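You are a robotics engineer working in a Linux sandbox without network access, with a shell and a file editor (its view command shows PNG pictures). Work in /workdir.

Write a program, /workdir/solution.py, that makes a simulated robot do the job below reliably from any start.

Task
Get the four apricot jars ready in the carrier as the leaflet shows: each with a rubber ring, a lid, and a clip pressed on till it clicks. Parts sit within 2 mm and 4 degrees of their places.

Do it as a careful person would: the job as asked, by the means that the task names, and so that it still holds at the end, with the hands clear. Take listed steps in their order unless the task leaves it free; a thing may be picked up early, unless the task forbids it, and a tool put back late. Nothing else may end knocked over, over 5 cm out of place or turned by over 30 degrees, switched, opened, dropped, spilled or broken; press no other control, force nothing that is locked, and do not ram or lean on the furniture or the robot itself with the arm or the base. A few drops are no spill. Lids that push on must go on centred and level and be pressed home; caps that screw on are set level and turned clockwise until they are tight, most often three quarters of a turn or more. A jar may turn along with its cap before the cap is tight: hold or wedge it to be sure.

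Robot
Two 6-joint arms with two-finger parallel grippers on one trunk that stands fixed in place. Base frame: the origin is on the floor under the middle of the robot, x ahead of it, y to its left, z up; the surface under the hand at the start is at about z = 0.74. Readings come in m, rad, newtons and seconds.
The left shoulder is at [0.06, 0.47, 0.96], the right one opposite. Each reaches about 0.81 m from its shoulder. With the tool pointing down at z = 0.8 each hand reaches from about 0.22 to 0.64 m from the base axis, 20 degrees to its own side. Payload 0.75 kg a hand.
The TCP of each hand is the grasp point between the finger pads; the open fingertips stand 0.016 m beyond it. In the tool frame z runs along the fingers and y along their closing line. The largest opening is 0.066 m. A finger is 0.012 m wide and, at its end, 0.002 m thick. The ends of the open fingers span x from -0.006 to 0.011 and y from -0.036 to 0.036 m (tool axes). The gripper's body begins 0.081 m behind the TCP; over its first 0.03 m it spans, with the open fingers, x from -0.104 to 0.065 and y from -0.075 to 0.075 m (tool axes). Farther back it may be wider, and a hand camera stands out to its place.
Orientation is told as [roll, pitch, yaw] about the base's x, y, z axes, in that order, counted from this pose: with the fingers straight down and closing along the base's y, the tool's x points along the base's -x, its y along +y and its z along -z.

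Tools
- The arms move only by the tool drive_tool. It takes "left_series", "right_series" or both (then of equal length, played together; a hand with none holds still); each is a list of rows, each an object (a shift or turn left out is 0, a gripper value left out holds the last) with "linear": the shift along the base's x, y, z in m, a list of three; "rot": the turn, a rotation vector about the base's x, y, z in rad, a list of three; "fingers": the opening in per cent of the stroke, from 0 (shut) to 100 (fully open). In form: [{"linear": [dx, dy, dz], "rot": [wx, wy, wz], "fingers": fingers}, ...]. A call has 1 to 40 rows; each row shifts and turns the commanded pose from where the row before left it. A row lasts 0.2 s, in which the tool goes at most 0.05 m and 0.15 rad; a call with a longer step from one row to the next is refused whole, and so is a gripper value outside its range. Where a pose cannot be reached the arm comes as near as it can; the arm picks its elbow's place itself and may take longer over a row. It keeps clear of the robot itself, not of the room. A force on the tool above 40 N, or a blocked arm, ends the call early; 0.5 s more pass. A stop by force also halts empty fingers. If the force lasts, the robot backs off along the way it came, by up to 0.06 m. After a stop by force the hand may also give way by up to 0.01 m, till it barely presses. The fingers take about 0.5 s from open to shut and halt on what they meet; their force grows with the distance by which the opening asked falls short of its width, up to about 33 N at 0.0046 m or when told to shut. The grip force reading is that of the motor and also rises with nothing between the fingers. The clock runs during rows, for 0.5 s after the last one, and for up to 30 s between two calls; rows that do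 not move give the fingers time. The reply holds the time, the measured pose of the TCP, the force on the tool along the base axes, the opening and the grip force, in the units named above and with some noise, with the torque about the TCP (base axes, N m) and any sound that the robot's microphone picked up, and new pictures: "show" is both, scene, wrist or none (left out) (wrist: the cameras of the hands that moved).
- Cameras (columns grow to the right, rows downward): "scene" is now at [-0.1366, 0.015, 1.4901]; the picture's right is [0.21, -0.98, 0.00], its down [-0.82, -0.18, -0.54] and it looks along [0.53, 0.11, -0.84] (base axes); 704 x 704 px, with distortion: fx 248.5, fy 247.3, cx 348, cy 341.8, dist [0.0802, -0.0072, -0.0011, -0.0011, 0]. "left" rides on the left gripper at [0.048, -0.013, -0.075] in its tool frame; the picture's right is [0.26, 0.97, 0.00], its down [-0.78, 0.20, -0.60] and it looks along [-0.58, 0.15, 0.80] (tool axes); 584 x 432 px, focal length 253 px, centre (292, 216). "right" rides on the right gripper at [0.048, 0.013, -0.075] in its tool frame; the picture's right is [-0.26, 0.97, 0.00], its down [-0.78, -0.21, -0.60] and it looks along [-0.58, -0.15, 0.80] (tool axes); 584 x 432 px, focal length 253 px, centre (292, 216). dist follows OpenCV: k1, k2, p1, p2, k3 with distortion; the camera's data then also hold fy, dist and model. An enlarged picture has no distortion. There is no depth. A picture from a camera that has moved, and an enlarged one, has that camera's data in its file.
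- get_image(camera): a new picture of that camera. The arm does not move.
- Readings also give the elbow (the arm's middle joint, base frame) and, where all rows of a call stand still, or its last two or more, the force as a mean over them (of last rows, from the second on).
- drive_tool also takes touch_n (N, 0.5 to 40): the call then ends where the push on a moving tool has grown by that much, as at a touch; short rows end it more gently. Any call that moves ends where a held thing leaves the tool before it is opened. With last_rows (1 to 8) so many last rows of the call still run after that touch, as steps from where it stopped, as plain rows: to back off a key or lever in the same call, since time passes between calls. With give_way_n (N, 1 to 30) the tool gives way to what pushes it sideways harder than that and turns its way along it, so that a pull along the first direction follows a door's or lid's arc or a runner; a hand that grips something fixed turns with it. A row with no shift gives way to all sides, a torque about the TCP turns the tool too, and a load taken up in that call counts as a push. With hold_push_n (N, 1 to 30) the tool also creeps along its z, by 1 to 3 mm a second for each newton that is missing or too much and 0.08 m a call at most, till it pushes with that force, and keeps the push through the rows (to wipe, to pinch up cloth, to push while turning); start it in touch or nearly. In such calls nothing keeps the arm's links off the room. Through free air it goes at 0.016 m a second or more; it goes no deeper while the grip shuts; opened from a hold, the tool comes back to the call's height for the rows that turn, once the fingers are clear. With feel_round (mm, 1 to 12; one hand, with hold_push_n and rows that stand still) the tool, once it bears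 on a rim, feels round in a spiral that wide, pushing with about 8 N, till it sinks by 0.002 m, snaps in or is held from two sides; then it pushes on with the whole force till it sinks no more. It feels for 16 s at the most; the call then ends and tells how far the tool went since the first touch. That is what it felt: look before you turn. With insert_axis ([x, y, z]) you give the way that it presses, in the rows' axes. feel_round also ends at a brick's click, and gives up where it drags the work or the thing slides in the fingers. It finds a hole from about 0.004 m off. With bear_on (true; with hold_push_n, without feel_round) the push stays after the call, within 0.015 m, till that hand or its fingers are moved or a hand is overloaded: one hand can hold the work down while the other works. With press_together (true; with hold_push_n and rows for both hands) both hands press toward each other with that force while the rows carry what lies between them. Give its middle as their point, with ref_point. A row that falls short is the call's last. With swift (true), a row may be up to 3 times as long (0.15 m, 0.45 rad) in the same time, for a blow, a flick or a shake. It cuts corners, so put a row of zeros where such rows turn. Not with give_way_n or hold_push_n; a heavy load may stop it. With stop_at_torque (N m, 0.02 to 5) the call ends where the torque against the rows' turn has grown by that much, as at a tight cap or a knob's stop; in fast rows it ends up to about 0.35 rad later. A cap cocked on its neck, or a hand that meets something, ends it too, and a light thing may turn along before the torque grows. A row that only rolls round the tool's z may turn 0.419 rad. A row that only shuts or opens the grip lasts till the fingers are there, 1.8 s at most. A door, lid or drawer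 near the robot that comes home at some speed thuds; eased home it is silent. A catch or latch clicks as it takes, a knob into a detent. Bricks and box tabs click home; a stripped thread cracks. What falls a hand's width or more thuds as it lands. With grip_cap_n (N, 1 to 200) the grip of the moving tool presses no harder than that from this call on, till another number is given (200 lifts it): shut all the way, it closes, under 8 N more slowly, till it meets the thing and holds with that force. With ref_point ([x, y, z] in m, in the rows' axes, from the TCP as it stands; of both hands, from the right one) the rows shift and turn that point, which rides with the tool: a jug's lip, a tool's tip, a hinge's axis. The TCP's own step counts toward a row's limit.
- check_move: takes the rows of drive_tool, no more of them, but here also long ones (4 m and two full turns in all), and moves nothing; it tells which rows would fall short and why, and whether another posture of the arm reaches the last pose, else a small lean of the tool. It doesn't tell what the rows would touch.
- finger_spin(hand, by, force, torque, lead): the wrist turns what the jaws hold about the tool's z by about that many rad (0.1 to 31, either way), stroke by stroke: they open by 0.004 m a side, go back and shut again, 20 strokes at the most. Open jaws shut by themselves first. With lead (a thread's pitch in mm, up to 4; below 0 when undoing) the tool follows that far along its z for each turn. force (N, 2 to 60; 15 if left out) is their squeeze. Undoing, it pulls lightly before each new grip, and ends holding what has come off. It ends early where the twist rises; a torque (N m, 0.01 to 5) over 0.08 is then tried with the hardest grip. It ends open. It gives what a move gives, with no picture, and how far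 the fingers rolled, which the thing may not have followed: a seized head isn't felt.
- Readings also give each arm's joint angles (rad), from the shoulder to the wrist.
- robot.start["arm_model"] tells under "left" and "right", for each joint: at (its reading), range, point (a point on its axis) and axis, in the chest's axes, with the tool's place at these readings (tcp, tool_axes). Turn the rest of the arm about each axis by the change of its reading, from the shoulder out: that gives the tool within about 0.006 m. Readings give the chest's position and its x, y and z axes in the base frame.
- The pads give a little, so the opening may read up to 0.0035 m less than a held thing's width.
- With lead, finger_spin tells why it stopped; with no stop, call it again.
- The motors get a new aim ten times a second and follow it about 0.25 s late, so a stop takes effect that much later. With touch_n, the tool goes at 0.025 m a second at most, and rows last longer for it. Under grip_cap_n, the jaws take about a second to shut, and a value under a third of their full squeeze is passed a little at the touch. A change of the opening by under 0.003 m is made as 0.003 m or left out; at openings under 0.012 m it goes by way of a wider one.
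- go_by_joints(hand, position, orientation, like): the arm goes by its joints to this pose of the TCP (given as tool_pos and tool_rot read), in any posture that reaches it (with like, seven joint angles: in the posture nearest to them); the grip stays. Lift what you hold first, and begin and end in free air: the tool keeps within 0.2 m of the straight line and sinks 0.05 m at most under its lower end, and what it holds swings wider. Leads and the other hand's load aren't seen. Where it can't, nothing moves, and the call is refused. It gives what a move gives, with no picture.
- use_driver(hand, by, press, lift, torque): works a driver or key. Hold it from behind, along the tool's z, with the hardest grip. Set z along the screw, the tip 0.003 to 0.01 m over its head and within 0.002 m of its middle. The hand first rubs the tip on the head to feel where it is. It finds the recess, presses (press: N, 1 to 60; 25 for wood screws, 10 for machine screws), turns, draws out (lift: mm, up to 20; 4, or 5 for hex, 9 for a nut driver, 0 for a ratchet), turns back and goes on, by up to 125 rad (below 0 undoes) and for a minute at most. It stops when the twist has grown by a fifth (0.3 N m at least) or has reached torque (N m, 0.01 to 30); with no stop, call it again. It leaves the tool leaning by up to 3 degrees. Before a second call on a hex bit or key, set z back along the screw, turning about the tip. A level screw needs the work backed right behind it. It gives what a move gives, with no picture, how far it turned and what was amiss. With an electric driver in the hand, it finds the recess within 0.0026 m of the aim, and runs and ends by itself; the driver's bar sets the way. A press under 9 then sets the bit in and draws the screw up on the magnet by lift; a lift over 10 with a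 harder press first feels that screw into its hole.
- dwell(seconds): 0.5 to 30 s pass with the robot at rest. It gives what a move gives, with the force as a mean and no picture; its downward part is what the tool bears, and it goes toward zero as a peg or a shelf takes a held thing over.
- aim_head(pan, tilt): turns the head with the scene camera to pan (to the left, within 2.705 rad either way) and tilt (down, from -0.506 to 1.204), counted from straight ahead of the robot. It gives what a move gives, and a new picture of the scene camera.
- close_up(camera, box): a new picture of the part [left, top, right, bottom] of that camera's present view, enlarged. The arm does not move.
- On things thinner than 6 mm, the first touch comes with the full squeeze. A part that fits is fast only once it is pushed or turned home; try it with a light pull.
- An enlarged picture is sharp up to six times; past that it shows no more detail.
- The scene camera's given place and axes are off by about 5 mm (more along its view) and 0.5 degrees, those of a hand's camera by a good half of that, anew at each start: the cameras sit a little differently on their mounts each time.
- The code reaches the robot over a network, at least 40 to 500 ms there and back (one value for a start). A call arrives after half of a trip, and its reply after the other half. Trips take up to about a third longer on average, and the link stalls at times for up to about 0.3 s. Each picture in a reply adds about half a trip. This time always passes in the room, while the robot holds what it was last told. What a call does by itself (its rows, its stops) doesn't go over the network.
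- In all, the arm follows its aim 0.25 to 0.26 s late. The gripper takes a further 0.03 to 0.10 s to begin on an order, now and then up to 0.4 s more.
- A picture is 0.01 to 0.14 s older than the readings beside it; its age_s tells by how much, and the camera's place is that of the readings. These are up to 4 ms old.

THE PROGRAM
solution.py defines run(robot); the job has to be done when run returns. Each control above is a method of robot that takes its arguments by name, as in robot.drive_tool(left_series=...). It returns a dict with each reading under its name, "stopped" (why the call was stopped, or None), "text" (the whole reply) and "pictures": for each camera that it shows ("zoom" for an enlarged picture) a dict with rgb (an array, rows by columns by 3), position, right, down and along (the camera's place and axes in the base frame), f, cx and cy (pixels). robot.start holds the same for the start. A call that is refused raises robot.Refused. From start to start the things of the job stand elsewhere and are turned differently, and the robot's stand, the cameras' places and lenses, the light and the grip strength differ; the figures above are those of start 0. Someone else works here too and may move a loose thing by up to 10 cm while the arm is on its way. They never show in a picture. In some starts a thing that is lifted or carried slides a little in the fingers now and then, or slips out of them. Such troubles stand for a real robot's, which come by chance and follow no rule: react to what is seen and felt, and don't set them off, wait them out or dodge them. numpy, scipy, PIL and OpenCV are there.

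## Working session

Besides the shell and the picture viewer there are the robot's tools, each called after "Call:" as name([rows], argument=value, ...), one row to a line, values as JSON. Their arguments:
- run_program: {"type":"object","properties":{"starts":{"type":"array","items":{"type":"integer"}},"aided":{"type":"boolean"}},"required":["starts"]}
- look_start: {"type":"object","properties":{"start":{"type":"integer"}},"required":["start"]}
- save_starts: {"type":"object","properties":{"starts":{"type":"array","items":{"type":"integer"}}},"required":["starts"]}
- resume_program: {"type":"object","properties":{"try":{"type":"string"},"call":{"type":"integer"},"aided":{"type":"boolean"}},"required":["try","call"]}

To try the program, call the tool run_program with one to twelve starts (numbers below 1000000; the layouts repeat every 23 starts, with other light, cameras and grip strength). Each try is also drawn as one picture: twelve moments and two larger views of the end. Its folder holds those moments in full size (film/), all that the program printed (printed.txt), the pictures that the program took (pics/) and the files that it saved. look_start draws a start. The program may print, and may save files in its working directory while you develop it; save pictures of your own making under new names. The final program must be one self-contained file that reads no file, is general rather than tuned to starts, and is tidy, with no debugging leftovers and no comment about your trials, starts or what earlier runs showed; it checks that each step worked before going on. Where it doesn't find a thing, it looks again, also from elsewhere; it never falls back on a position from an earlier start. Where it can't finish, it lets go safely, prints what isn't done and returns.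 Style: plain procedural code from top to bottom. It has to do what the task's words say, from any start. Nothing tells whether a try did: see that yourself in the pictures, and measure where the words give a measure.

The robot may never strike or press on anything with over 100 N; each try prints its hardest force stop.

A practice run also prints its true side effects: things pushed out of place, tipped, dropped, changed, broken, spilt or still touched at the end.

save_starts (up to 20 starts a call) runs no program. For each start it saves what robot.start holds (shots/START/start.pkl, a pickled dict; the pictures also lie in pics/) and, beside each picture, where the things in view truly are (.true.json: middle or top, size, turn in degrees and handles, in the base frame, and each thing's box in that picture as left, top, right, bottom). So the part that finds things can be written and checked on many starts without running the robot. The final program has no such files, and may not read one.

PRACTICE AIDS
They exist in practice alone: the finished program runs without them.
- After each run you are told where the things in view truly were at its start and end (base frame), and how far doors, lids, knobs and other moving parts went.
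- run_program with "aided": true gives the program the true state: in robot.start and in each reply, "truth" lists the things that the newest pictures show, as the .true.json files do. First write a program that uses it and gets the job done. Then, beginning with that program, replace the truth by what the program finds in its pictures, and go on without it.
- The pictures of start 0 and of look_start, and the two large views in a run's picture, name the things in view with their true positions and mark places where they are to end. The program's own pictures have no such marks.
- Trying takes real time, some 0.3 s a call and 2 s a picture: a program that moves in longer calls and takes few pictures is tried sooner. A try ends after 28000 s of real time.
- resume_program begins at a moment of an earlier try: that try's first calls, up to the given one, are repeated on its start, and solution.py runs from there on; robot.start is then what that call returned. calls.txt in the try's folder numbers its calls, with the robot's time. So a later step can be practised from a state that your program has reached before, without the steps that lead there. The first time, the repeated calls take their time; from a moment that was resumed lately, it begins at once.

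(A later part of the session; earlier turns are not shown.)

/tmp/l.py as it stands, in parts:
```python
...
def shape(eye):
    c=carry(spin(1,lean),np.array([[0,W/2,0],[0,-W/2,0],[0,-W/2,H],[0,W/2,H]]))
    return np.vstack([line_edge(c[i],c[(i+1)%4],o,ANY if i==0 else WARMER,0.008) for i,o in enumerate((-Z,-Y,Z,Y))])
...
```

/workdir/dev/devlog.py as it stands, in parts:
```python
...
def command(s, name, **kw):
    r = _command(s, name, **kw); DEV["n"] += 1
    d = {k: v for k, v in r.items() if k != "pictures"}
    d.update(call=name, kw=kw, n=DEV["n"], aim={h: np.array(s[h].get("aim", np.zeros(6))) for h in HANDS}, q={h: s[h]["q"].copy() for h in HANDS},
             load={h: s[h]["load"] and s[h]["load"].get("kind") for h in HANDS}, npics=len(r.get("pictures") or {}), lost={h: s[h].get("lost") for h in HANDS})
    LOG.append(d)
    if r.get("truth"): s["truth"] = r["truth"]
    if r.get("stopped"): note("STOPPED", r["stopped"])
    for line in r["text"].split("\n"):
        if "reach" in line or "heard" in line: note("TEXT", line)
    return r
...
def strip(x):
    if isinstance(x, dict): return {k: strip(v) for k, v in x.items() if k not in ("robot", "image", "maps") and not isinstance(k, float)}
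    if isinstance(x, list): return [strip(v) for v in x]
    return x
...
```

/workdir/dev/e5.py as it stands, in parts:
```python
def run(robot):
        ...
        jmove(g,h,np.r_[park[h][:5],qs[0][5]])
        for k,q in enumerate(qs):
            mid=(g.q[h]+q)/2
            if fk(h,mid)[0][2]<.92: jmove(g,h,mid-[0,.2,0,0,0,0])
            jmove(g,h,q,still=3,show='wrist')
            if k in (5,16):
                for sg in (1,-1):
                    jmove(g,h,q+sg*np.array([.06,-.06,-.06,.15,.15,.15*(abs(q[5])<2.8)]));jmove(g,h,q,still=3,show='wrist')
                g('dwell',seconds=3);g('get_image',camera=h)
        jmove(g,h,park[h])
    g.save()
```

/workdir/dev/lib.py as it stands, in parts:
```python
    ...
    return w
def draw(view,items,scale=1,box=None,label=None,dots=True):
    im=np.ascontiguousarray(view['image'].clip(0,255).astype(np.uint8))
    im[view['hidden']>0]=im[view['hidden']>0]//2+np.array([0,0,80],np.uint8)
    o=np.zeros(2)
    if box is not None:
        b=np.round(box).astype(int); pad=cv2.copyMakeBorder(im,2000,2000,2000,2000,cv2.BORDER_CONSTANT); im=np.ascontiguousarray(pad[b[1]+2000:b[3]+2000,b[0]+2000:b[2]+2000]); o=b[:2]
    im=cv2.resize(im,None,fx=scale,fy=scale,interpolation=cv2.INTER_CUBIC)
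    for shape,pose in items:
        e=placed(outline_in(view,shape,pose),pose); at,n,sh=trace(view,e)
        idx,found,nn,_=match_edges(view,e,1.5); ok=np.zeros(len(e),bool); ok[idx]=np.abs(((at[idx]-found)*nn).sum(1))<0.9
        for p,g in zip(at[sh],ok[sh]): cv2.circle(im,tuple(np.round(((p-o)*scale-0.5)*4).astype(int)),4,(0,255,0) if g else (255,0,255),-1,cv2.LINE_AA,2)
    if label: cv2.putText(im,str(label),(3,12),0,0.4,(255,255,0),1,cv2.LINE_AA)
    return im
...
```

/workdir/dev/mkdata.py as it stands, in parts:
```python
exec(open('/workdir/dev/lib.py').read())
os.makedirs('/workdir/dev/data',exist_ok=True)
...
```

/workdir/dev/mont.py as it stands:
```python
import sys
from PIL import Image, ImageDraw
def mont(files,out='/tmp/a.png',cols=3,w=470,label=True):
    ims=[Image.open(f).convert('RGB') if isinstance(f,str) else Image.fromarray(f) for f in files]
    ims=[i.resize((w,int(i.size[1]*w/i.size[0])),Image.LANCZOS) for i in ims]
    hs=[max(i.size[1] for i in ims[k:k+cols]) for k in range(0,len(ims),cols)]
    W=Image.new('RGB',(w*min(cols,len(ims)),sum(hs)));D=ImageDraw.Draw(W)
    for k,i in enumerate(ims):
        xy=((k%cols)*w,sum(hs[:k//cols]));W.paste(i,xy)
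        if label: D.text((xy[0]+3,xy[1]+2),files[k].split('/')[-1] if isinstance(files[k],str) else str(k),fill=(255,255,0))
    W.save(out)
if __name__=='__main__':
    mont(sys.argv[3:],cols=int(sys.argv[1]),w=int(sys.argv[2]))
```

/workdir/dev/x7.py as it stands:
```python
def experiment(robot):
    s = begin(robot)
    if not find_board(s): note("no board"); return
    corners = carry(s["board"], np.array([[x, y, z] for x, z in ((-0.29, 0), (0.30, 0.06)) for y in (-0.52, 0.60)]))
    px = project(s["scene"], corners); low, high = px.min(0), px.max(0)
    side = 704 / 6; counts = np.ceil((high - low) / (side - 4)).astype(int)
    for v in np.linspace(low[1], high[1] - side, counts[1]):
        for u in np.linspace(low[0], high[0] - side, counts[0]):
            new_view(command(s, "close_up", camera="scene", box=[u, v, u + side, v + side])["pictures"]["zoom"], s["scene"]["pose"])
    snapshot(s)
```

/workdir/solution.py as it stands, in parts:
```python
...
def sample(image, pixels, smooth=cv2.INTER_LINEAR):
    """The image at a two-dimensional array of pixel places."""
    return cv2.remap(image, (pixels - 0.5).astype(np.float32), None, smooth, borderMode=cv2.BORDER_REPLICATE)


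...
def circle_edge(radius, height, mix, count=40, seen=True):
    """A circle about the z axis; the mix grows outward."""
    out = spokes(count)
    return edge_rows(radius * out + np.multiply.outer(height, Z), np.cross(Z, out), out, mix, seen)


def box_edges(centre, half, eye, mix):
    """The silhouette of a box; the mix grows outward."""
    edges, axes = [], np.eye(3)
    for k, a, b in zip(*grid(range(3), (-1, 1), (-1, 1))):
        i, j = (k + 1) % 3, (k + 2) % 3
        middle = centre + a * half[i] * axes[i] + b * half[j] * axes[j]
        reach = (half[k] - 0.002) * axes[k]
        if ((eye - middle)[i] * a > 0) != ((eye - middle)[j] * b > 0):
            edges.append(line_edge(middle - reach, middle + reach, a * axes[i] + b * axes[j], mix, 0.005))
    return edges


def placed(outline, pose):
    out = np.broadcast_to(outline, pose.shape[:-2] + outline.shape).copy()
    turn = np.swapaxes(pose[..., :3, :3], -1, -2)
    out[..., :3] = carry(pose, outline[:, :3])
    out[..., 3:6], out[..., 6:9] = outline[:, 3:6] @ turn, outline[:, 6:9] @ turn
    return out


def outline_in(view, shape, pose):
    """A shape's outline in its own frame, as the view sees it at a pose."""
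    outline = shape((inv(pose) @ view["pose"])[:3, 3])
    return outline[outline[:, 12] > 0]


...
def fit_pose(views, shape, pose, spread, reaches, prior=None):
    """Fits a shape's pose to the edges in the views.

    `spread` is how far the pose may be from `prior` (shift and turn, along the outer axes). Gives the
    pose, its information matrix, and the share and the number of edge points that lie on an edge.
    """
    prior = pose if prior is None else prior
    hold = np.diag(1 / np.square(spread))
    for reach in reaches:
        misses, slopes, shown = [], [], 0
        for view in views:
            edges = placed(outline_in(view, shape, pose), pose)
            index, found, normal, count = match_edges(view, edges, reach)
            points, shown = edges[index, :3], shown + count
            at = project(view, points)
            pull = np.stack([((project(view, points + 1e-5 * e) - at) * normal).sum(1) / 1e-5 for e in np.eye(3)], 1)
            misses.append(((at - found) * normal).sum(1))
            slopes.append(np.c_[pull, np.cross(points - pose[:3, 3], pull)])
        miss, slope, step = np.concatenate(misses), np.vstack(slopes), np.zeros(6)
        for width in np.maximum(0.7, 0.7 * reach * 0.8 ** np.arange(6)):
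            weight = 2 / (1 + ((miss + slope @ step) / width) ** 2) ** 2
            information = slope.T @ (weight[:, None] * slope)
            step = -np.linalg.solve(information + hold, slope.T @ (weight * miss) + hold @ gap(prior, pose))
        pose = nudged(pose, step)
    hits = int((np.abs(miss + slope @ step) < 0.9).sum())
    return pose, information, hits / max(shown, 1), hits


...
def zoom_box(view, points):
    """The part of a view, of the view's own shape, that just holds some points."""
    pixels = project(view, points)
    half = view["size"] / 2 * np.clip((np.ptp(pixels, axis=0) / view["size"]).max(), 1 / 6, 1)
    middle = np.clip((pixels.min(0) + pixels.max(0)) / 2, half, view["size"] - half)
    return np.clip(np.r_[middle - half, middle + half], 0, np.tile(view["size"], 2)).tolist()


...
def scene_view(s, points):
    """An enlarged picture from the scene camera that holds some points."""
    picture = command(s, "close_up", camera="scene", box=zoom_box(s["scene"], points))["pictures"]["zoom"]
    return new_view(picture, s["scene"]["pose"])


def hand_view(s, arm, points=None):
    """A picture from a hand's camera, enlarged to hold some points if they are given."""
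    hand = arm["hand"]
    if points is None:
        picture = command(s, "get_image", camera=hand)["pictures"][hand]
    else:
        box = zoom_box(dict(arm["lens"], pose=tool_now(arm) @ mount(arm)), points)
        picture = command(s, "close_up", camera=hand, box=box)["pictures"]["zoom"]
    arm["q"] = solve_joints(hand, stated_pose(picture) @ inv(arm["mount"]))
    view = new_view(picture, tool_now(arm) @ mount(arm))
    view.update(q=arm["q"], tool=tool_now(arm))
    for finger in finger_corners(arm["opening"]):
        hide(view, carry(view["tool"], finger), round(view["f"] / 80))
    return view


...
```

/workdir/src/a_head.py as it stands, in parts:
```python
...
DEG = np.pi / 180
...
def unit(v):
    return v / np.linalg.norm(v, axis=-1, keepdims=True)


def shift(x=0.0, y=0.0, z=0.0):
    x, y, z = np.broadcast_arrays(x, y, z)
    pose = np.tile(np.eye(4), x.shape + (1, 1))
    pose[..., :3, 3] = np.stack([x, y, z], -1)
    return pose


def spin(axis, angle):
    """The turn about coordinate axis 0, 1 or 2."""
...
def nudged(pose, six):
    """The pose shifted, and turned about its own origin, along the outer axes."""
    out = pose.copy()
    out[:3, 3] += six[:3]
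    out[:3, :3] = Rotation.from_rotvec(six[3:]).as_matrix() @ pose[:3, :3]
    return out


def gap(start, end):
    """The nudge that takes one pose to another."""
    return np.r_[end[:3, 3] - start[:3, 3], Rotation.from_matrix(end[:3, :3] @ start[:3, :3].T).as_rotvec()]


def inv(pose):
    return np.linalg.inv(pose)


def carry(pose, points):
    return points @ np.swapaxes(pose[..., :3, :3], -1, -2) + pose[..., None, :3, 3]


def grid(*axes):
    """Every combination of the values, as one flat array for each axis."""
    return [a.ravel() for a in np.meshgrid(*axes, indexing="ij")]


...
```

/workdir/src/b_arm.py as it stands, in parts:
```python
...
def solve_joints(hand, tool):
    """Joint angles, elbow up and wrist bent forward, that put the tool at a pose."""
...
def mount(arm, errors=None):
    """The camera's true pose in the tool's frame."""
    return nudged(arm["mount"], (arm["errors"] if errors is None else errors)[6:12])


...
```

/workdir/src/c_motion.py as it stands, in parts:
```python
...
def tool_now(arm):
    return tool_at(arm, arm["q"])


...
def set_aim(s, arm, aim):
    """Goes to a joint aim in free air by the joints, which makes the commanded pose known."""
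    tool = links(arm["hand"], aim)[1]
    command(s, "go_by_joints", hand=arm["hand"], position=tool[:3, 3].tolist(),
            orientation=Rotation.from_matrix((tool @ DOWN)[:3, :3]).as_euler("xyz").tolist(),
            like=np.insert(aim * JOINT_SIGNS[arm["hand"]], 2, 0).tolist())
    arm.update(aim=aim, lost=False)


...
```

View /tmp/a.png

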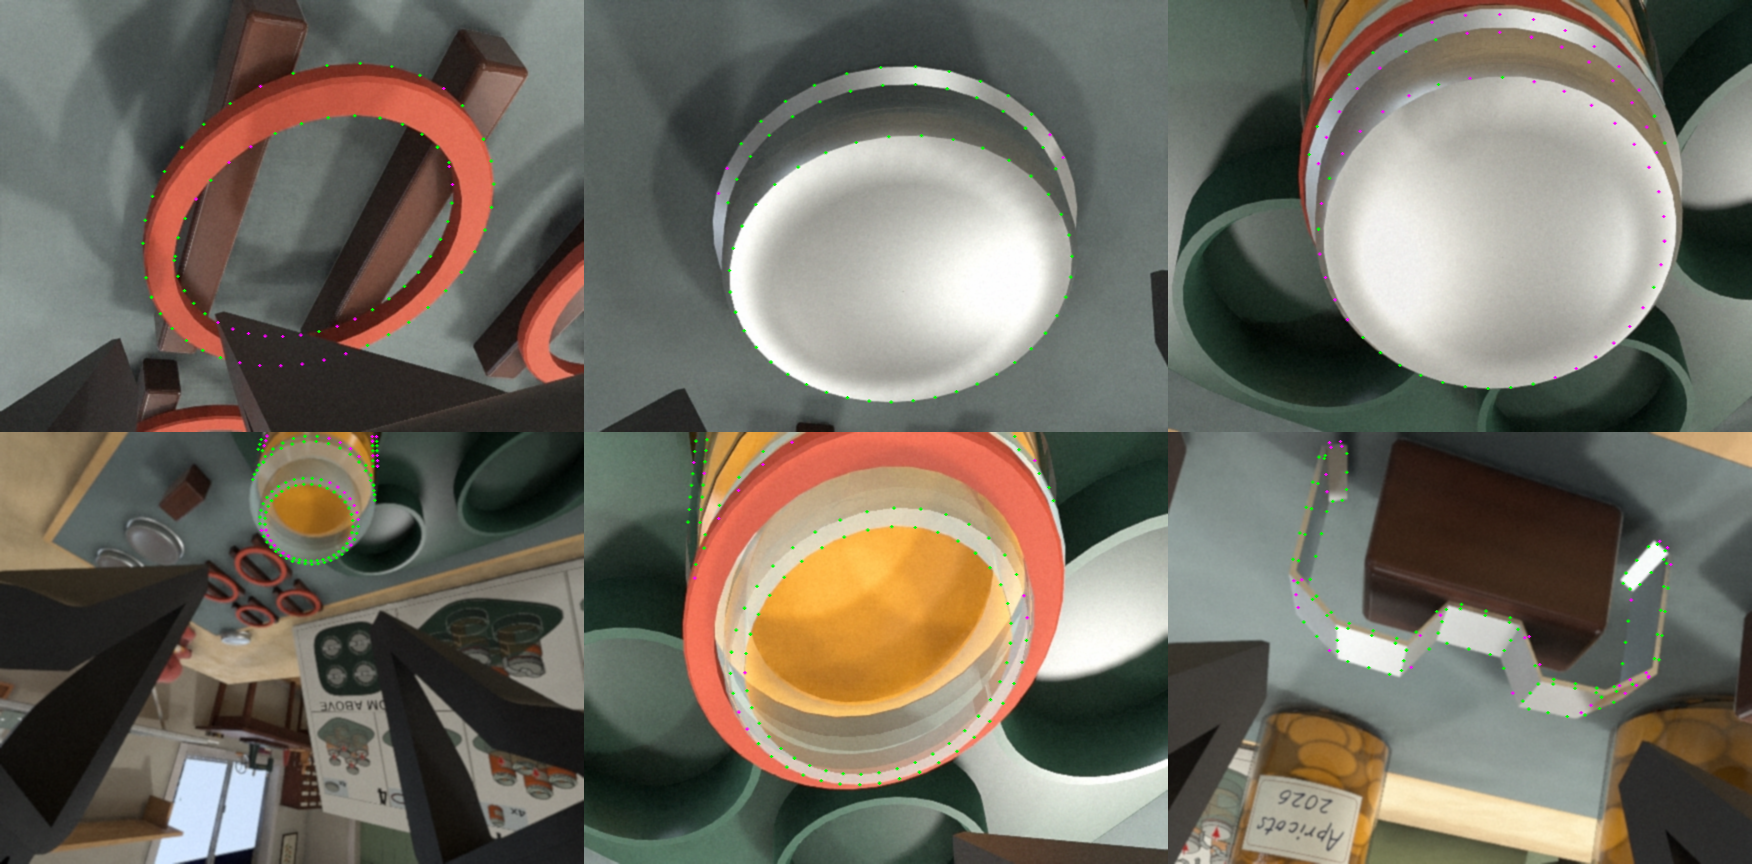

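```bash
cd /workdir; cp -r src dev/src_old1; cat > src/d_pictures.py <<'E'

# ---------------------------------------------------------------- pictures and outlines
#
# An outline is an array with a row for each edge point: place (0:3), direction of the edge (3:6), a
# direction across it (6:9), the mix of colours that grows that way (9: its number in MIXES, negative
# where it falls) and whether the point can be seen (10). A shape gives the outline for an eye's place.

ANY, LIGHTER, WARMER, REDDER, COOLER = range(5)
MIXES = np.array([[0, 0, 0], [1 / 3, 1 / 3, 1 / 3], [0.5, 0, -0.5], [0.5, -0.5, 0], [0, 0.5, 0.5]], np.float32)
DIRECTIONS = 16
UNSEEN_SCORE = 70


def stated_pose(picture):
    pose = shift(*picture["position"])
    pose[:3, :3] = Rotation.from_matrix(np.transpose([picture[k] for k in ("right", "down", "along")])).as_matrix()
    return pose


def new_view(picture, pose):
    rgb = np.asarray(picture["rgb"], np.float32)
    return {"pose": pose, "f": picture["f"], "centre": np.array([picture["cx"], picture["cy"]]),
            "dist": picture.get("dist"), "image": cv2.GaussianBlur(rgb, (0, 0), 0.7), "maps": {},
            "size": np.array(rgb.shape[1::-1]), "hidden": np.zeros(rgb.shape[:2], np.uint8)}


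def project(view, points):
    local = (points - view["pose"][:3, 3]) @ view["pose"][:3, :3]
    flat = local[..., :2] / np.maximum(local[..., 2:], 1e-3)
    if view["dist"] is not None:
        r2 = (flat ** 2).sum(-1, keepdims=True)
        flat = flat * (1 + view["dist"][0] * r2 + view["dist"][1] * r2 ** 2)
    return view["f"] * flat + view["centre"]


def point_at(view, pixel, height):
    """The point at a height that a pixel shows."""
    ray = view["pose"][:3, :3] @ np.r_[(pixel - view["centre"]) / view["f"], 1]
    return view["pose"][:3, 3] + ray * (height - view["pose"][2, 3]) / min(ray[2], -0.05)


def pixels_per_metre(view, point):
    return view["f"] / max(0.02, (point - view["pose"][:3, 3]) @ view["pose"][:3, 2])


def sample(image, pixels, smooth=cv2.INTER_LINEAR):
    """The image at a two-dimensional array of pixel places."""
    return cv2.remap(image, (pixels - 0.5).astype(np.float32), None, smooth, borderMode=cv2.BORDER_REPLICATE)


def hiding(view, bodies, margin=0.001):
    """The view with what some convex bodies cover marked as hidden."""
    hidden = view["hidden"].copy()
    for points in bodies:
        hull = cv2.convexHull(np.clip(project(view, points), -9000, 9000).astype(np.int32))
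        cv2.fillConvexPoly(hidden, hull, 1)
        cv2.polylines(hidden, [hull], True, 1, 1 + int(2 * margin * pixels_per_metre(view, points.mean(0))))
    return dict(view, hidden=hidden, maps={})


def edge_rows(points, along, across, mix, seen=True):
    rows = np.empty((len(points), 11))
    rows[:, :3], rows[:, 3:6], rows[:, 6:9], rows[:, 9], rows[:, 10] = points, along, across, mix, seen
    return rows


def line_edge(start, end, across, mix, step, seen=True):
    start, end = np.array(start), np.array(end)
    count = max(2, round(np.linalg.norm(end - start) / step))
    points = start + (np.arange(count)[:, None] + 0.5) / count * (end - start)
    return edge_rows(points, unit(end - start), across, mix, seen)


def spokes(count):
    angle = np.arange(count) * 2 * np.pi / count
    return np.c_[np.cos(angle), np.sin(angle), np.zeros(count)]


def circle_edge(radius, height, mix, seen=True):
    """A circle about the z axis; the mix grows outward."""
    out = spokes(40)
    return edge_rows(radius * out + np.multiply.outer(height, Z), out[:, [1, 0, 2]] * [-1, 1, 0], out, mix, seen)


def facing(eye, radius):
    """Which points of such a circle lie on the eye's side of its cylinder."""
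    return spokes(40) @ eye > radius


def flank_edges(eye, radius, low, high, mix):
    """The two straight sides of a cylinder about the z axis; the mix grows outward."""
    toward, spread = np.arctan2(eye[1], eye[0]), np.arccos(min(1, radius / np.hypot(*eye[:2])))
    outs = [np.array([np.cos(angle), np.sin(angle), 0]) for angle in (toward - spread, toward + spread)]
    return [line_edge(radius * out + low * Z, radius * out + high * Z, out, mix, 0.003, spread > 0) for out in outs]


def box_edges(centre, half, eye, mix):
    """The silhouette of a box; the mix grows outward."""
    edges, axes = [], np.eye(3)
    for k, a, b in zip(*grid(range(3), (-1, 1), (-1, 1))):
        i, j = (k + 1) % 3, (k + 2) % 3
        middle = centre + a * half[i] * axes[i] + b * half[j] * axes[j]
        reach = (half[k] - 0.002) * axes[k]
        if ((eye - middle)[i] * a > 0) != ((eye - middle)[j] * b > 0):
            edges.append(line_edge(middle - reach, middle + reach, a * axes[i] + b * axes[j], mix, 0.005))
    return edges


def outline_in(view, shape, pose, most=10000):
    """A shape's outline in its own frame, as the view sees it at a pose."""
    outline = shape((inv(pose) @ view["pose"])[:3, 3])
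    outline = outline[outline[:, 10] > 0]
    return outline[np.linspace(0, len(outline) - 1, min(most, len(outline))).astype(int)]


def trace(view, outline, pose):
    """Pixel places of an outline at a pose, and the pixel directions in which its mixes grow."""
    local = inv(view["pose"]) @ pose
    points = carry(local, outline[:, :3])
    flat = points[..., :2] / np.maximum(points[..., 2:], 1e-3)
    along, across = [way[..., :2] - flat * way[..., 2:]
                     for k in (3, 6) for way in [outline[:, k:k + 3] @ np.swapaxes(local[..., :3, :3], -1, -2)]]
    sense = (along[..., 0] * across[..., 1] > along[..., 1] * across[..., 0]) == (outline[:, 9] >= 0)
    return view["f"] * flat + view["centre"], np.arctan2(along[..., 1], along[..., 0]) + np.pi * (sense - 0.5)


def match_edges(view, outline, pose, reach):
    """For each outline point that the view shows, the best picture edge within reach (pixels) across it.

    Gives the rows that have one, their pixel normals, how far the edges lie along these, and how many rows show.
    """
    at, angle = trace(view, outline, pose)
    pixel = np.clip(at, 0, view["size"] - 1).astype(int)
    index = np.flatnonzero(((at > 3) & (at < view["size"] - 3)).all(1) & (view["hidden"][pixel[:, 1], pixel[:, 0]] == 0))
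    normal, offsets = np.c_[np.cos(angle), np.sin(angle)][index], np.arange(-reach - 1, reach + 1.01, 0.5)
    if not len(index):
        return index, normal, np.zeros(0), 0
    line = at[index, None] + offsets[:, None] * normal[:, None]
    side = 1.2 * normal[:, None, ::-1] * [-1, 1]
    profile = sum(sample(view["image"], line + k * side, cv2.INTER_CUBIC) for k in (-1, 0, 1)) / 3
    slope = (profile[:, 2:] - profile[:, :-2]) / (profile.mean(1, keepdims=True) + 10)
    mix = np.abs(outline[index, 9:10]).astype(int)
    strength = np.where(mix == ANY, 0.8 * np.sqrt((slope ** 2).mean(2)), (slope * MIXES[mix]).sum(2))
    before, middle, after = strength[:, :-2], strength[:, 1:-1], strength[:, 2:]
    peak = (middle >= before) & (middle > after) & (middle > 0.02)
    score = np.sqrt(np.abs(middle)) * peak * np.exp(-0.5 * (offsets[2:-2] / reach) ** 2)
    best = np.arange(len(index)), score.argmax(1)
    fine = 0.25 * (before - after)[best] / np.minimum((before - 2 * middle + after)[best], -1e-9)
    good = score[best] > 0
    return index[good], normal[good], (offsets[2:-2][best[1]] + fine)[good], len(index)


def fit_pose(views, shape, pose, spread, reaches, prior=None):
    """Fits a shape's pose to the edges in the views.

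    `spread` is how far the pose may be from `prior` (shift and turn, along the outer axes). Gives the
    pose, its information matrix, and the share and the number of edge points that lie on an edge.
    """
    prior = pose if prior is None else prior
    hold = np.diag(1 / np.square(spread))
    for reach in reaches:
        misses, slopes, shown = [], [], 0
        for view in views:
            outline = outline_in(view, shape, pose)
            index, normal, offset, count = match_edges(view, outline, pose, reach)
            points, shown = carry(pose, outline[index, :3]), shown + count
            moves = project(view, points + 1e-5 * np.eye(3)[:, None]) - project(view, points)
            pull = (moves * normal).sum(2).T / 1e-5
            misses.append(-offset)
            slopes.append(np.c_[pull, np.cross(points - pose[:3, 3], pull)])
        miss, slope, step = np.concatenate(misses), np.vstack(slopes), np.zeros(6)
        for width in np.maximum(0.7, 0.7 * reach * 0.8 ** np.arange(6)):
            weight = 2 / (1 + ((miss + slope @ step) / width) ** 2) ** 2
            information = slope.T @ (weight[:, None] * slope)
            step = -np.linalg.solve(information + hold, slope.T @ (weight * miss) + hold @ gap(prior, pose))
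        pose = nudged(pose, step)
    hits = int((np.abs(miss + slope @ step) < 0.9).sum())
    return pose, information, hits / max(shown, 1), hits


def edge_maps(view, outline, cell):
    """How clear an edge lies near each cell of pixels (0 to 255), by direction, for the outline's mixes."""
    mixes = np.unique(np.abs(outline[:, 9])).astype(int)
    key = (cell, *mixes)
    if key not in view["maps"]:
        soft = cv2.GaussianBlur(np.log(view["image"] + 10), (0, 0), 0.6)
        maps = []
        for mix in mixes:
            size = angle = 0
            for plane in (cv2.split(soft) if mix == ANY else [soft @ (MIXES[mix] * 1.5)]):
                slope, way = cv2.cartToPolar(*[cv2.Sobel(plane, cv2.CV_32F, *d, scale=1 / 8) for d in ((1, 0), (0, 1))])
                size, angle = np.maximum(size, slope), np.where(slope > size, way, angle)
            strength = np.clip((size - 0.01) * (255 / 0.04), 0, 255).astype(np.uint8)
            period = DIRECTIONS // 2 if mix == ANY else DIRECTIONS
            sector = (angle * (DIRECTIONS / 2 / np.pi)).astype(np.uint8) % period
            near = [cv2.dilate(strength * (sector == k), np.ones((cell * 2 - 1,) * 2, np.uint8))
                    [cell // 2::cell, cell // 2::cell].copy() for k in range(period)]
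            maps += [np.maximum(near[k % period], near[(k - 1) % period]) for k in range(DIRECTIONS)]
        maps = np.array(maps)
        maps[:, view["hidden"][cell // 2::cell, cell // 2::cell] > 0] = UNSEEN_SCORE
        view["maps"][key] = np.pad(maps, ((0, 0), (1, 1), (1, 1)), constant_values=UNSEEN_SCORE)
    return view["maps"][key], DIRECTIONS * np.searchsorted(mixes, np.abs(outline[:, 9]))


def map_places(view, outline, poses, cell):
    """The edge maps, and where an outline's points fall in them: layer, row and column."""
    maps, layer = edge_maps(view, outline, cell)
    at, angle = trace(view, outline, poses)
    column, row = np.moveaxis(np.floor(at / cell).astype(int) + 1, -1, 0)
    return maps, layer + np.rint(angle * (DIRECTIONS / 2 / np.pi)).astype(int) % DIRECTIONS, row, column


def score_poses(view, outline, poses, cell):
    """How well an outline lies on the picture's edges (0 to 1) at each of many poses."""
    scores = []
    for part in np.array_split(poses, 1 + len(poses) * len(outline) // 30000):
        maps, layer, row, column = map_places(view, outline, part, cell)
        scores.append(maps[layer, row.clip(0, maps.shape[1] - 1), column.clip(0, maps.shape[2] - 1)].mean(1) / 255)
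    return np.concatenate(scores)


def search_pose(view, shape, pose, pivot, spread, cells, count=1200):
    """The pose nearby that suits the picture best, by ever finer clouds of trial poses that turn about a pivot."""
    outline, chance = outline_in(view, shape, pose, 70), np.random.default_rng(0)
    best = np.zeros((1, 6))
    for cell in cells:
        steps = best[chance.integers(len(best), size=count)] + chance.normal(size=(count, 6)) * spread * cell / cells[0]
        steps[:len(best)] = best
        poses = shift(*(pivot + steps[:, :3]).T)
        poses[:, :3, :3] = Rotation.from_rotvec(steps[:, 3:]).as_matrix()
        poses = poses @ shift(*-pivot) @ pose
        order = np.argsort(-score_poses(view, outline, poses, cell), kind="stable")
        best = steps[order[:12]]
    return poses[order[0]]


def zoom_box(view, points):
    """The part of a view, of the view's own shape, that just holds some points."""
    pixels = project(view, points)
    half = view["size"] / 2 * np.clip((np.ptp(pixels, axis=0) / view["size"]).max(), 1 / 6, 1)
    middle = np.clip((pixels.min(0) + pixels.max(0)) / 2, half, view["size"] - half)
    return np.clip(np.r_[middle - half, middle + half], 0, np.tile(view["size"], 2)).tolist()


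def around(point, radius):
    return point + radius * np.vstack([np.eye(3), -np.eye(3)])


def scene_view(s, points):
    """An enlarged picture from the scene camera that holds some points."""
    picture = command(s, "close_up", camera="scene", box=zoom_box(s["scene"], points))["pictures"]["zoom"]
    return new_view(picture, s["scene"]["pose"])


def stitched_view(s, points):
    """A row of enlarged pictures from the scene camera that holds some points, joined into one view."""
    pixels = np.clip(project(s["scene"], points), 1, s["scene"]["size"] - 1)
    (left, top), (width, side) = pixels.min(0), np.ptp(pixels, axis=0)
    pictures = [command(s, "close_up", camera="scene", box=[float(v) for v in (x, top, x + side, top + side)])["pictures"]["zoom"]
                for x in np.linspace(left, left + width - side, int(width / (0.97 * side)) + 1)]
    f = pictures[0]["f"]
    firsts, lasts = [np.array([(k * np.array(p["rgb"].shape[1::-1]) - [p["cx"], p["cy"]]) * f / p["f"] for p in pictures])
                     for k in (0, 1)]
    low, high = np.array([firsts[0, 0], firsts[:, 1].max()]) + 2, np.array([lasts[-1, 0], lasts[:, 1].min()]) - 2
    canvas = np.zeros((*(high - low)[::-1].astype(int), 3), np.uint8)
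    for picture, first in zip(pictures, firsts):
        scale = f / picture["f"]
        cv2.warpAffine(np.asarray(picture["rgb"], np.uint8), np.c_[scale * np.eye(2), first - low + (scale - 1) / 2],
                       canvas.shape[1::-1], canvas, cv2.INTER_CUBIC, cv2.BORDER_TRANSPARENT)
    return new_view({"rgb": canvas, "f": f, "cx": -low[0], "cy": -low[1]}, s["scene"]["pose"])


def hand_view(s, arm, points=None):
    """A picture from a hand's camera, enlarged to hold some points if they are given."""
    hand = arm["hand"]
    if points is None:
        picture = command(s, "get_image", camera=hand)["pictures"][hand]
    else:
        box = zoom_box(dict(arm["lens"], pose=tool_now(arm) @ mount(arm)), points)
        picture = command(s, "close_up", camera=hand, box=box)["pictures"]["zoom"]
    arm["q"] = solve_joints(hand, stated_pose(picture) @ inv(arm["mount"]))
    view = dict(new_view(picture, tool_now(arm) @ mount(arm)), q=arm["q"], tool=tool_now(arm))
    return hiding(view, [carry(view["tool"], finger) for finger in finger_corners(arm["opening"])])
E
cat > src/e_shapes.py <<'E'

# ---------------------------------------------------------------- the shapes of things
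#
# Each thing has a shape, for finding it in pictures, and a body: points all over it, for keeping clear of it.

CELL = 0.0015


def box_body(centre, half, step=CELL):
    """Points on the top of a box."""
    return centre + np.stack(grid(*[np.linspace(-h, h, int(2 * h / step) + 2) for h in half[:2]], [half[2]]), 1)


def round_body(profile):
    """Points on the surface that a profile of radii and heights sweeps out about the z axis."""
    rows = [np.linspace(a, b, int(np.hypot(*np.subtract(a, b)) / CELL) + 2) for a, b in zip(profile, profile[1:])]
    return np.vstack([radius * spokes(int(7 * radius / CELL) + 1) + height * Z for radius, height in np.vstack(rows)])


# The board's frame has its origin on the mat, under the middle of the carrier.
TABLE = -0.0092
MAT_NEAR, MAT_FAR, MAT_SIDE, MAT_BORDER = -0.1068, 0.1363, 0.3717, 0.007
CARRIER_HALF, POCKET_FLOOR = 0.108, 0.008
POCKETS = [np.array([x, y, POCKET_FLOOR]) for x in (0.045, -0.045) for y in (-0.045, 0.045)]
POCKET_INNER, POCKET_OUTER, POCKET_DEPTH = 0.0321, 0.0351, 0.0215
BLOCK_HALF = np.array([0.0083, 0.0193, 0.0114])
BLOCKS = [np.array([x, y, BLOCK_HALF[2]]) for x, y in ((-0.085, 0.16), (-0.085, 0.235), (-0.085, 0.31), (-0.06, -0.165))]
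RAIL_HALF = np.array([0.0295, 0.0038, 0.0046])
RAILS = [np.array([x, y + side, RAIL_HALF[2]])
         for x in (0.033, 0.105) for y in (-0.165, -0.24) for side in (-0.016, 0.016)]


def pocket_shape(eye):
    return np.vstack([circle_edge(POCKET_INNER, POCKET_DEPTH, LIGHTER), circle_edge(POCKET_OUTER, POCKET_DEPTH, -LIGHTER)])


def board_shape(eye):
    corners = [(MAT_NEAR, -MAT_SIDE, 0), (MAT_NEAR, MAT_SIDE, 0), (MAT_FAR, MAT_SIDE, 0), (MAT_FAR, -MAT_SIDE, 0)]
    edges = [line_edge(a, b, out, WARMER, 0.007)
             for a, b, out in zip(corners, corners[1:] + corners[:1], (-X, Y, X, -Y))]
    edges += [pocket_shape(eye) + np.r_[pocket, np.zeros(8)] for pocket in POCKETS]
    for centres, half in ((BLOCKS, BLOCK_HALF), (RAILS, RAIL_HALF)):
        for centre in centres:
            edges += box_edges(centre, half, eye, COOLER)
    return np.vstack(edges)


def board_body():
    wall = round_body([(POCKET_INNER + CELL, POCKET_DEPTH), (POCKET_OUTER, POCKET_DEPTH)])
    return np.vstack([box_body((MAT_NEAR + MAT_FAR) / 2 * X, [(MAT_FAR - MAT_NEAR) / 2 + MAT_BORDER, MAT_SIDE + MAT_BORDER, 0]),
                      box_body(0, [CARRIER_HALF, CARRIER_HALF, POCKET_FLOOR]), *[wall + pocket for pocket in POCKETS],
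                      *[box_body(block, BLOCK_HALF) for block in BLOCKS], *[box_body(rail, RAIL_HALF) for rail in RAILS]])


# The leaflet's frame has its origin in the middle of its lower edge, with z along the card.
LEAFLET_HALF_WIDTH, LEAFLET_HEIGHT, LEAFLET_LEAN = 0.211, 0.302, 30 * DEG
LEAFLET_CORNERS = np.array([[0, y * LEAFLET_HALF_WIDTH, z * LEAFLET_HEIGHT] for y, z in ((1, 0), (-1, 0), (-1, 1), (1, 1))])


def leaflet_shape(eye):
    return np.vstack([line_edge(LEAFLET_CORNERS[k - 1], LEAFLET_CORNERS[k], out, mix, 0.012)
                      for k, (out, mix) in enumerate(((Y, WARMER), (-Z, ANY), (-Y, WARMER), (Z, WARMER)))])


def leaflet_body():
    return box_body(LEAFLET_HEIGHT / 2 * X, [LEAFLET_HEIGHT / 2, LEAFLET_HALF_WIDTH, 0])[:, ::-1]


# A jar's and a lid's frames lie in the middle of their feet, a ring's in its centre. A clip's frame
# lies in the valley of its back, with x along its length.
JAR_RADIUS, FRUIT_RADIUS, JAR_HEIGHT = 0.029, 0.027, 0.098
FLANGE_RADIUS, FLANGE_BOTTOM, FLANGE_TOP, LIP_RADIUS, MOUTH_RADIUS = 0.0274, 0.0845, 0.088, 0.021, 0.0188
RING_INNER, RING_OUTER, RING_HALF = 0.0225, 0.0275, 0.0016
LID_RADIUS, LID_FOLD, LID_BRIM, LID_HEIGHT = 0.025, 0.0261, 0.0275, 0.0106
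CLIP_HALF_WIDTH, CLIP_HALF_THICKNESS = 0.0061, 0.0004
CLIP_SIDE = np.array([[6.1, 0, 0], [11, 0, 8.4], [22.1, 0, 7.9], [30, 0, 2], [30, 0, -20.3], [26.8, 0, -21.8]]) / 1000
CLIP_LINE = np.vstack([CLIP_SIDE[::-1] * [-1, 1, 1], CLIP_SIDE])


def jar_shape(eye):
    above, below, near = eye[2] > JAR_HEIGHT, eye[2] < 0, facing(eye, FLANGE_RADIUS)
    return np.vstack([*flank_edges(eye, FRUIT_RADIUS, 0.008, 0.066, -WARMER), *flank_edges(eye, JAR_RADIUS, 0.008, 0.068, ANY),
                      circle_edge(FRUIT_RADIUS, 0.0045, -WARMER, near != below),
                      circle_edge(LIP_RADIUS, JAR_HEIGHT, ANY, near | above), circle_edge(MOUTH_RADIUS, JAR_HEIGHT, ANY, above),
                      circle_edge(FLANGE_RADIUS, FLANGE_TOP, ANY, near), circle_edge(FLANGE_RADIUS, FLANGE_BOTTOM, ANY, near)])


def ring_shape(eye):
    top = RING_HALF * np.sign(eye[2])
    return np.vstack([circle_edge(RING_OUTER, np.where(facing(eye, RING_OUTER), -top, top), -REDDER),
                      circle_edge(RING_INNER, np.where(facing(eye, RING_INNER), top, -top), REDDER)])


def lid_shape(eye):
    above, near = eye[2] > LID_HEIGHT / 2, facing(eye, LID_RADIUS)
    return np.vstack([circle_edge(LID_RADIUS, LID_HEIGHT, ANY, near | above), circle_edge(LID_FOLD, 0.0014, ANY, near & above),
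                      circle_edge(LID_BRIM, 0.0, ANY, near | ~above)])


def clip_edges():
    """The edges of the clip's strip: both corners of both its rims, and the folds across it."""
    outs = np.cross(Y, unit(np.diff(CLIP_LINE, axis=0)))
    rims = [line_edge(start + offset, end + offset, out, ANY, 0.004)
            for side in (-1, 1) for face in (-1, 1) for start, end, out in zip(CLIP_LINE, CLIP_LINE[1:], outs)
            for offset in [side * CLIP_HALF_WIDTH * Y + face * CLIP_HALF_THICKNESS * out]]
    folds = [line_edge(point - CLIP_HALF_WIDTH * Y, point + CLIP_HALF_WIDTH * Y, X + Z, ANY, 0.004) for point in CLIP_LINE]
    return np.vstack(rims + folds)


CLIP_EDGES = clip_edges()


def clip_shape(eye):
    """The strip's edges, but for those whose line of sight passes through the strip."""
    points, rays = CLIP_EDGES[:, None, :3], eye - CLIP_EDGES[:, None, :3]
    starts, spans = CLIP_LINE[:-1] - points, np.diff(CLIP_LINE, axis=0)
    crossing, on_ray, on_span = [a[..., 2] * b[..., 0] - a[..., 0] * b[..., 2] + 1e-12
                                 for a, b in ((rays, spans), (starts, spans), (starts, rays))]
    through = ((on_ray / crossing > 1e-4) & (np.abs(on_span / crossing - 0.5) < 0.5)
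               & (np.abs(points[..., 1] + on_ray / crossing * rays[..., 1]) < CLIP_HALF_WIDTH))
    return np.c_[CLIP_EDGES[:, :10], ~through.any(1)]


def clip_body():
    line = np.vstack([np.linspace(a, b, int(np.linalg.norm(b - a) / CELL) + 2) for a, b in zip(CLIP_LINE, CLIP_LINE[1:])])
    return np.vstack([line + y * Y for y in np.linspace(-CLIP_HALF_WIDTH, CLIP_HALF_WIDTH, 9)])


def turns(count, whole=2 * np.pi):
    return spin(2, np.arange(count) * whole / count)


ON_SIDE, UPSIDE_DOWN = spin(0, np.pi / 2), spin(0, np.pi)

# For each kind of part: its shape, body and centre, the ways in which it may lie about, its width in
# the fingers and its weight in newtons.
KINDS = {
    "jar": {"shape": jar_shape, "centre": 0.049 * Z, "width": 0.058, "weight": 2.8,
            "body": round_body([(0, 0), (JAR_RADIUS, 0), (JAR_RADIUS, 0.074), (FLANGE_RADIUS, FLANGE_TOP),
                                (LIP_RADIUS, FLANGE_TOP), (LIP_RADIUS, JAR_HEIGHT), (0, JAR_HEIGHT)]),
            "lies": np.vstack([turns(1), turns(40) @ ON_SIDE])},
    "ring": {"shape": ring_shape, "centre": 0 * Z, "width": 0.005, "weight": 0.0,
             "body": round_body([(RING_INNER, RING_HALF), (RING_OUTER, RING_HALF), (RING_OUTER, -RING_HALF),
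                                 (RING_INNER, -RING_HALF)]),
             "lies": np.vstack([turns(1), turns(8) @ spin(0, 12 * DEG), turns(12) @ spin(0, 25 * DEG)])},
    "lid": {"shape": lid_shape, "centre": 0.005 * Z, "width": 0.053, "weight": 0.0,
            "body": round_body([(0, 0), (LID_BRIM, 0), (LID_RADIUS, LID_HEIGHT), (0, LID_HEIGHT)]),
            "lies": np.vstack([turns(1), turns(8) @ spin(0, 15 * DEG), turns(1) @ UPSIDE_DOWN])},
    "clip": {"shape": clip_shape, "centre": -0.007 * Z, "width": 0.061, "weight": 0.0, "body": clip_body(),
             "lies": np.vstack([turns(36) @ ON_SIDE, turns(36) @ spin(0, 112 * DEG), turns(18, np.pi),
                                turns(18, np.pi) @ UPSIDE_DOWN])},
}

# Sections of a finger in the tool's frame: z, the span in x, and the span in y counted from the pad.
FINGER = np.array([[15.5, -1.5, 9, 0, 2], [0, -6, 11, 0.5, 6], [-20, -13, 12.5, 3, 15], [-40, -22, 16, 5, 24],
                   [-55, -27, 28, 6, 27], [-75, -20, 20, 7, 27]]) / 1000


def finger_corners(opening, sections=FINGER):
    return [np.array([[x, side * (opening / 2 + y), z] for z, *spans in sections for x in spans[:2] for y in spans[2:]])
            for side in (-1, 1)]
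E
python3 - <<'E'
p='/workdir/dev/lib.py'; t=open(p).read()
t=t.replace('''        e=placed(outline_in(view,shape,pose),pose); at,n,sh=trace(view,e)
        idx,found,nn,_=match_edges(view,e,1.5); ok=np.zeros(len(e),bool); ok[idx]=np.abs(((at[idx]-found)*nn).sum(1))<0.9
        for p,g in zip(at[sh],ok[sh]):''','''        e=outline_in(view,shape,pose); at,n=trace(view,e,pose)
        idx,nn,off,_=match_edges(view,e,pose,1.5); ok=np.zeros(len(e),bool); ok[idx]=np.abs(off)<0.9
        for p,g in zip(at[::step].clip(-999,9999),ok[::step]):''').replace("label=None,dots=True","label=None,step=1")
open(p,'w').write(t)
E
```

```text
(no output)
```

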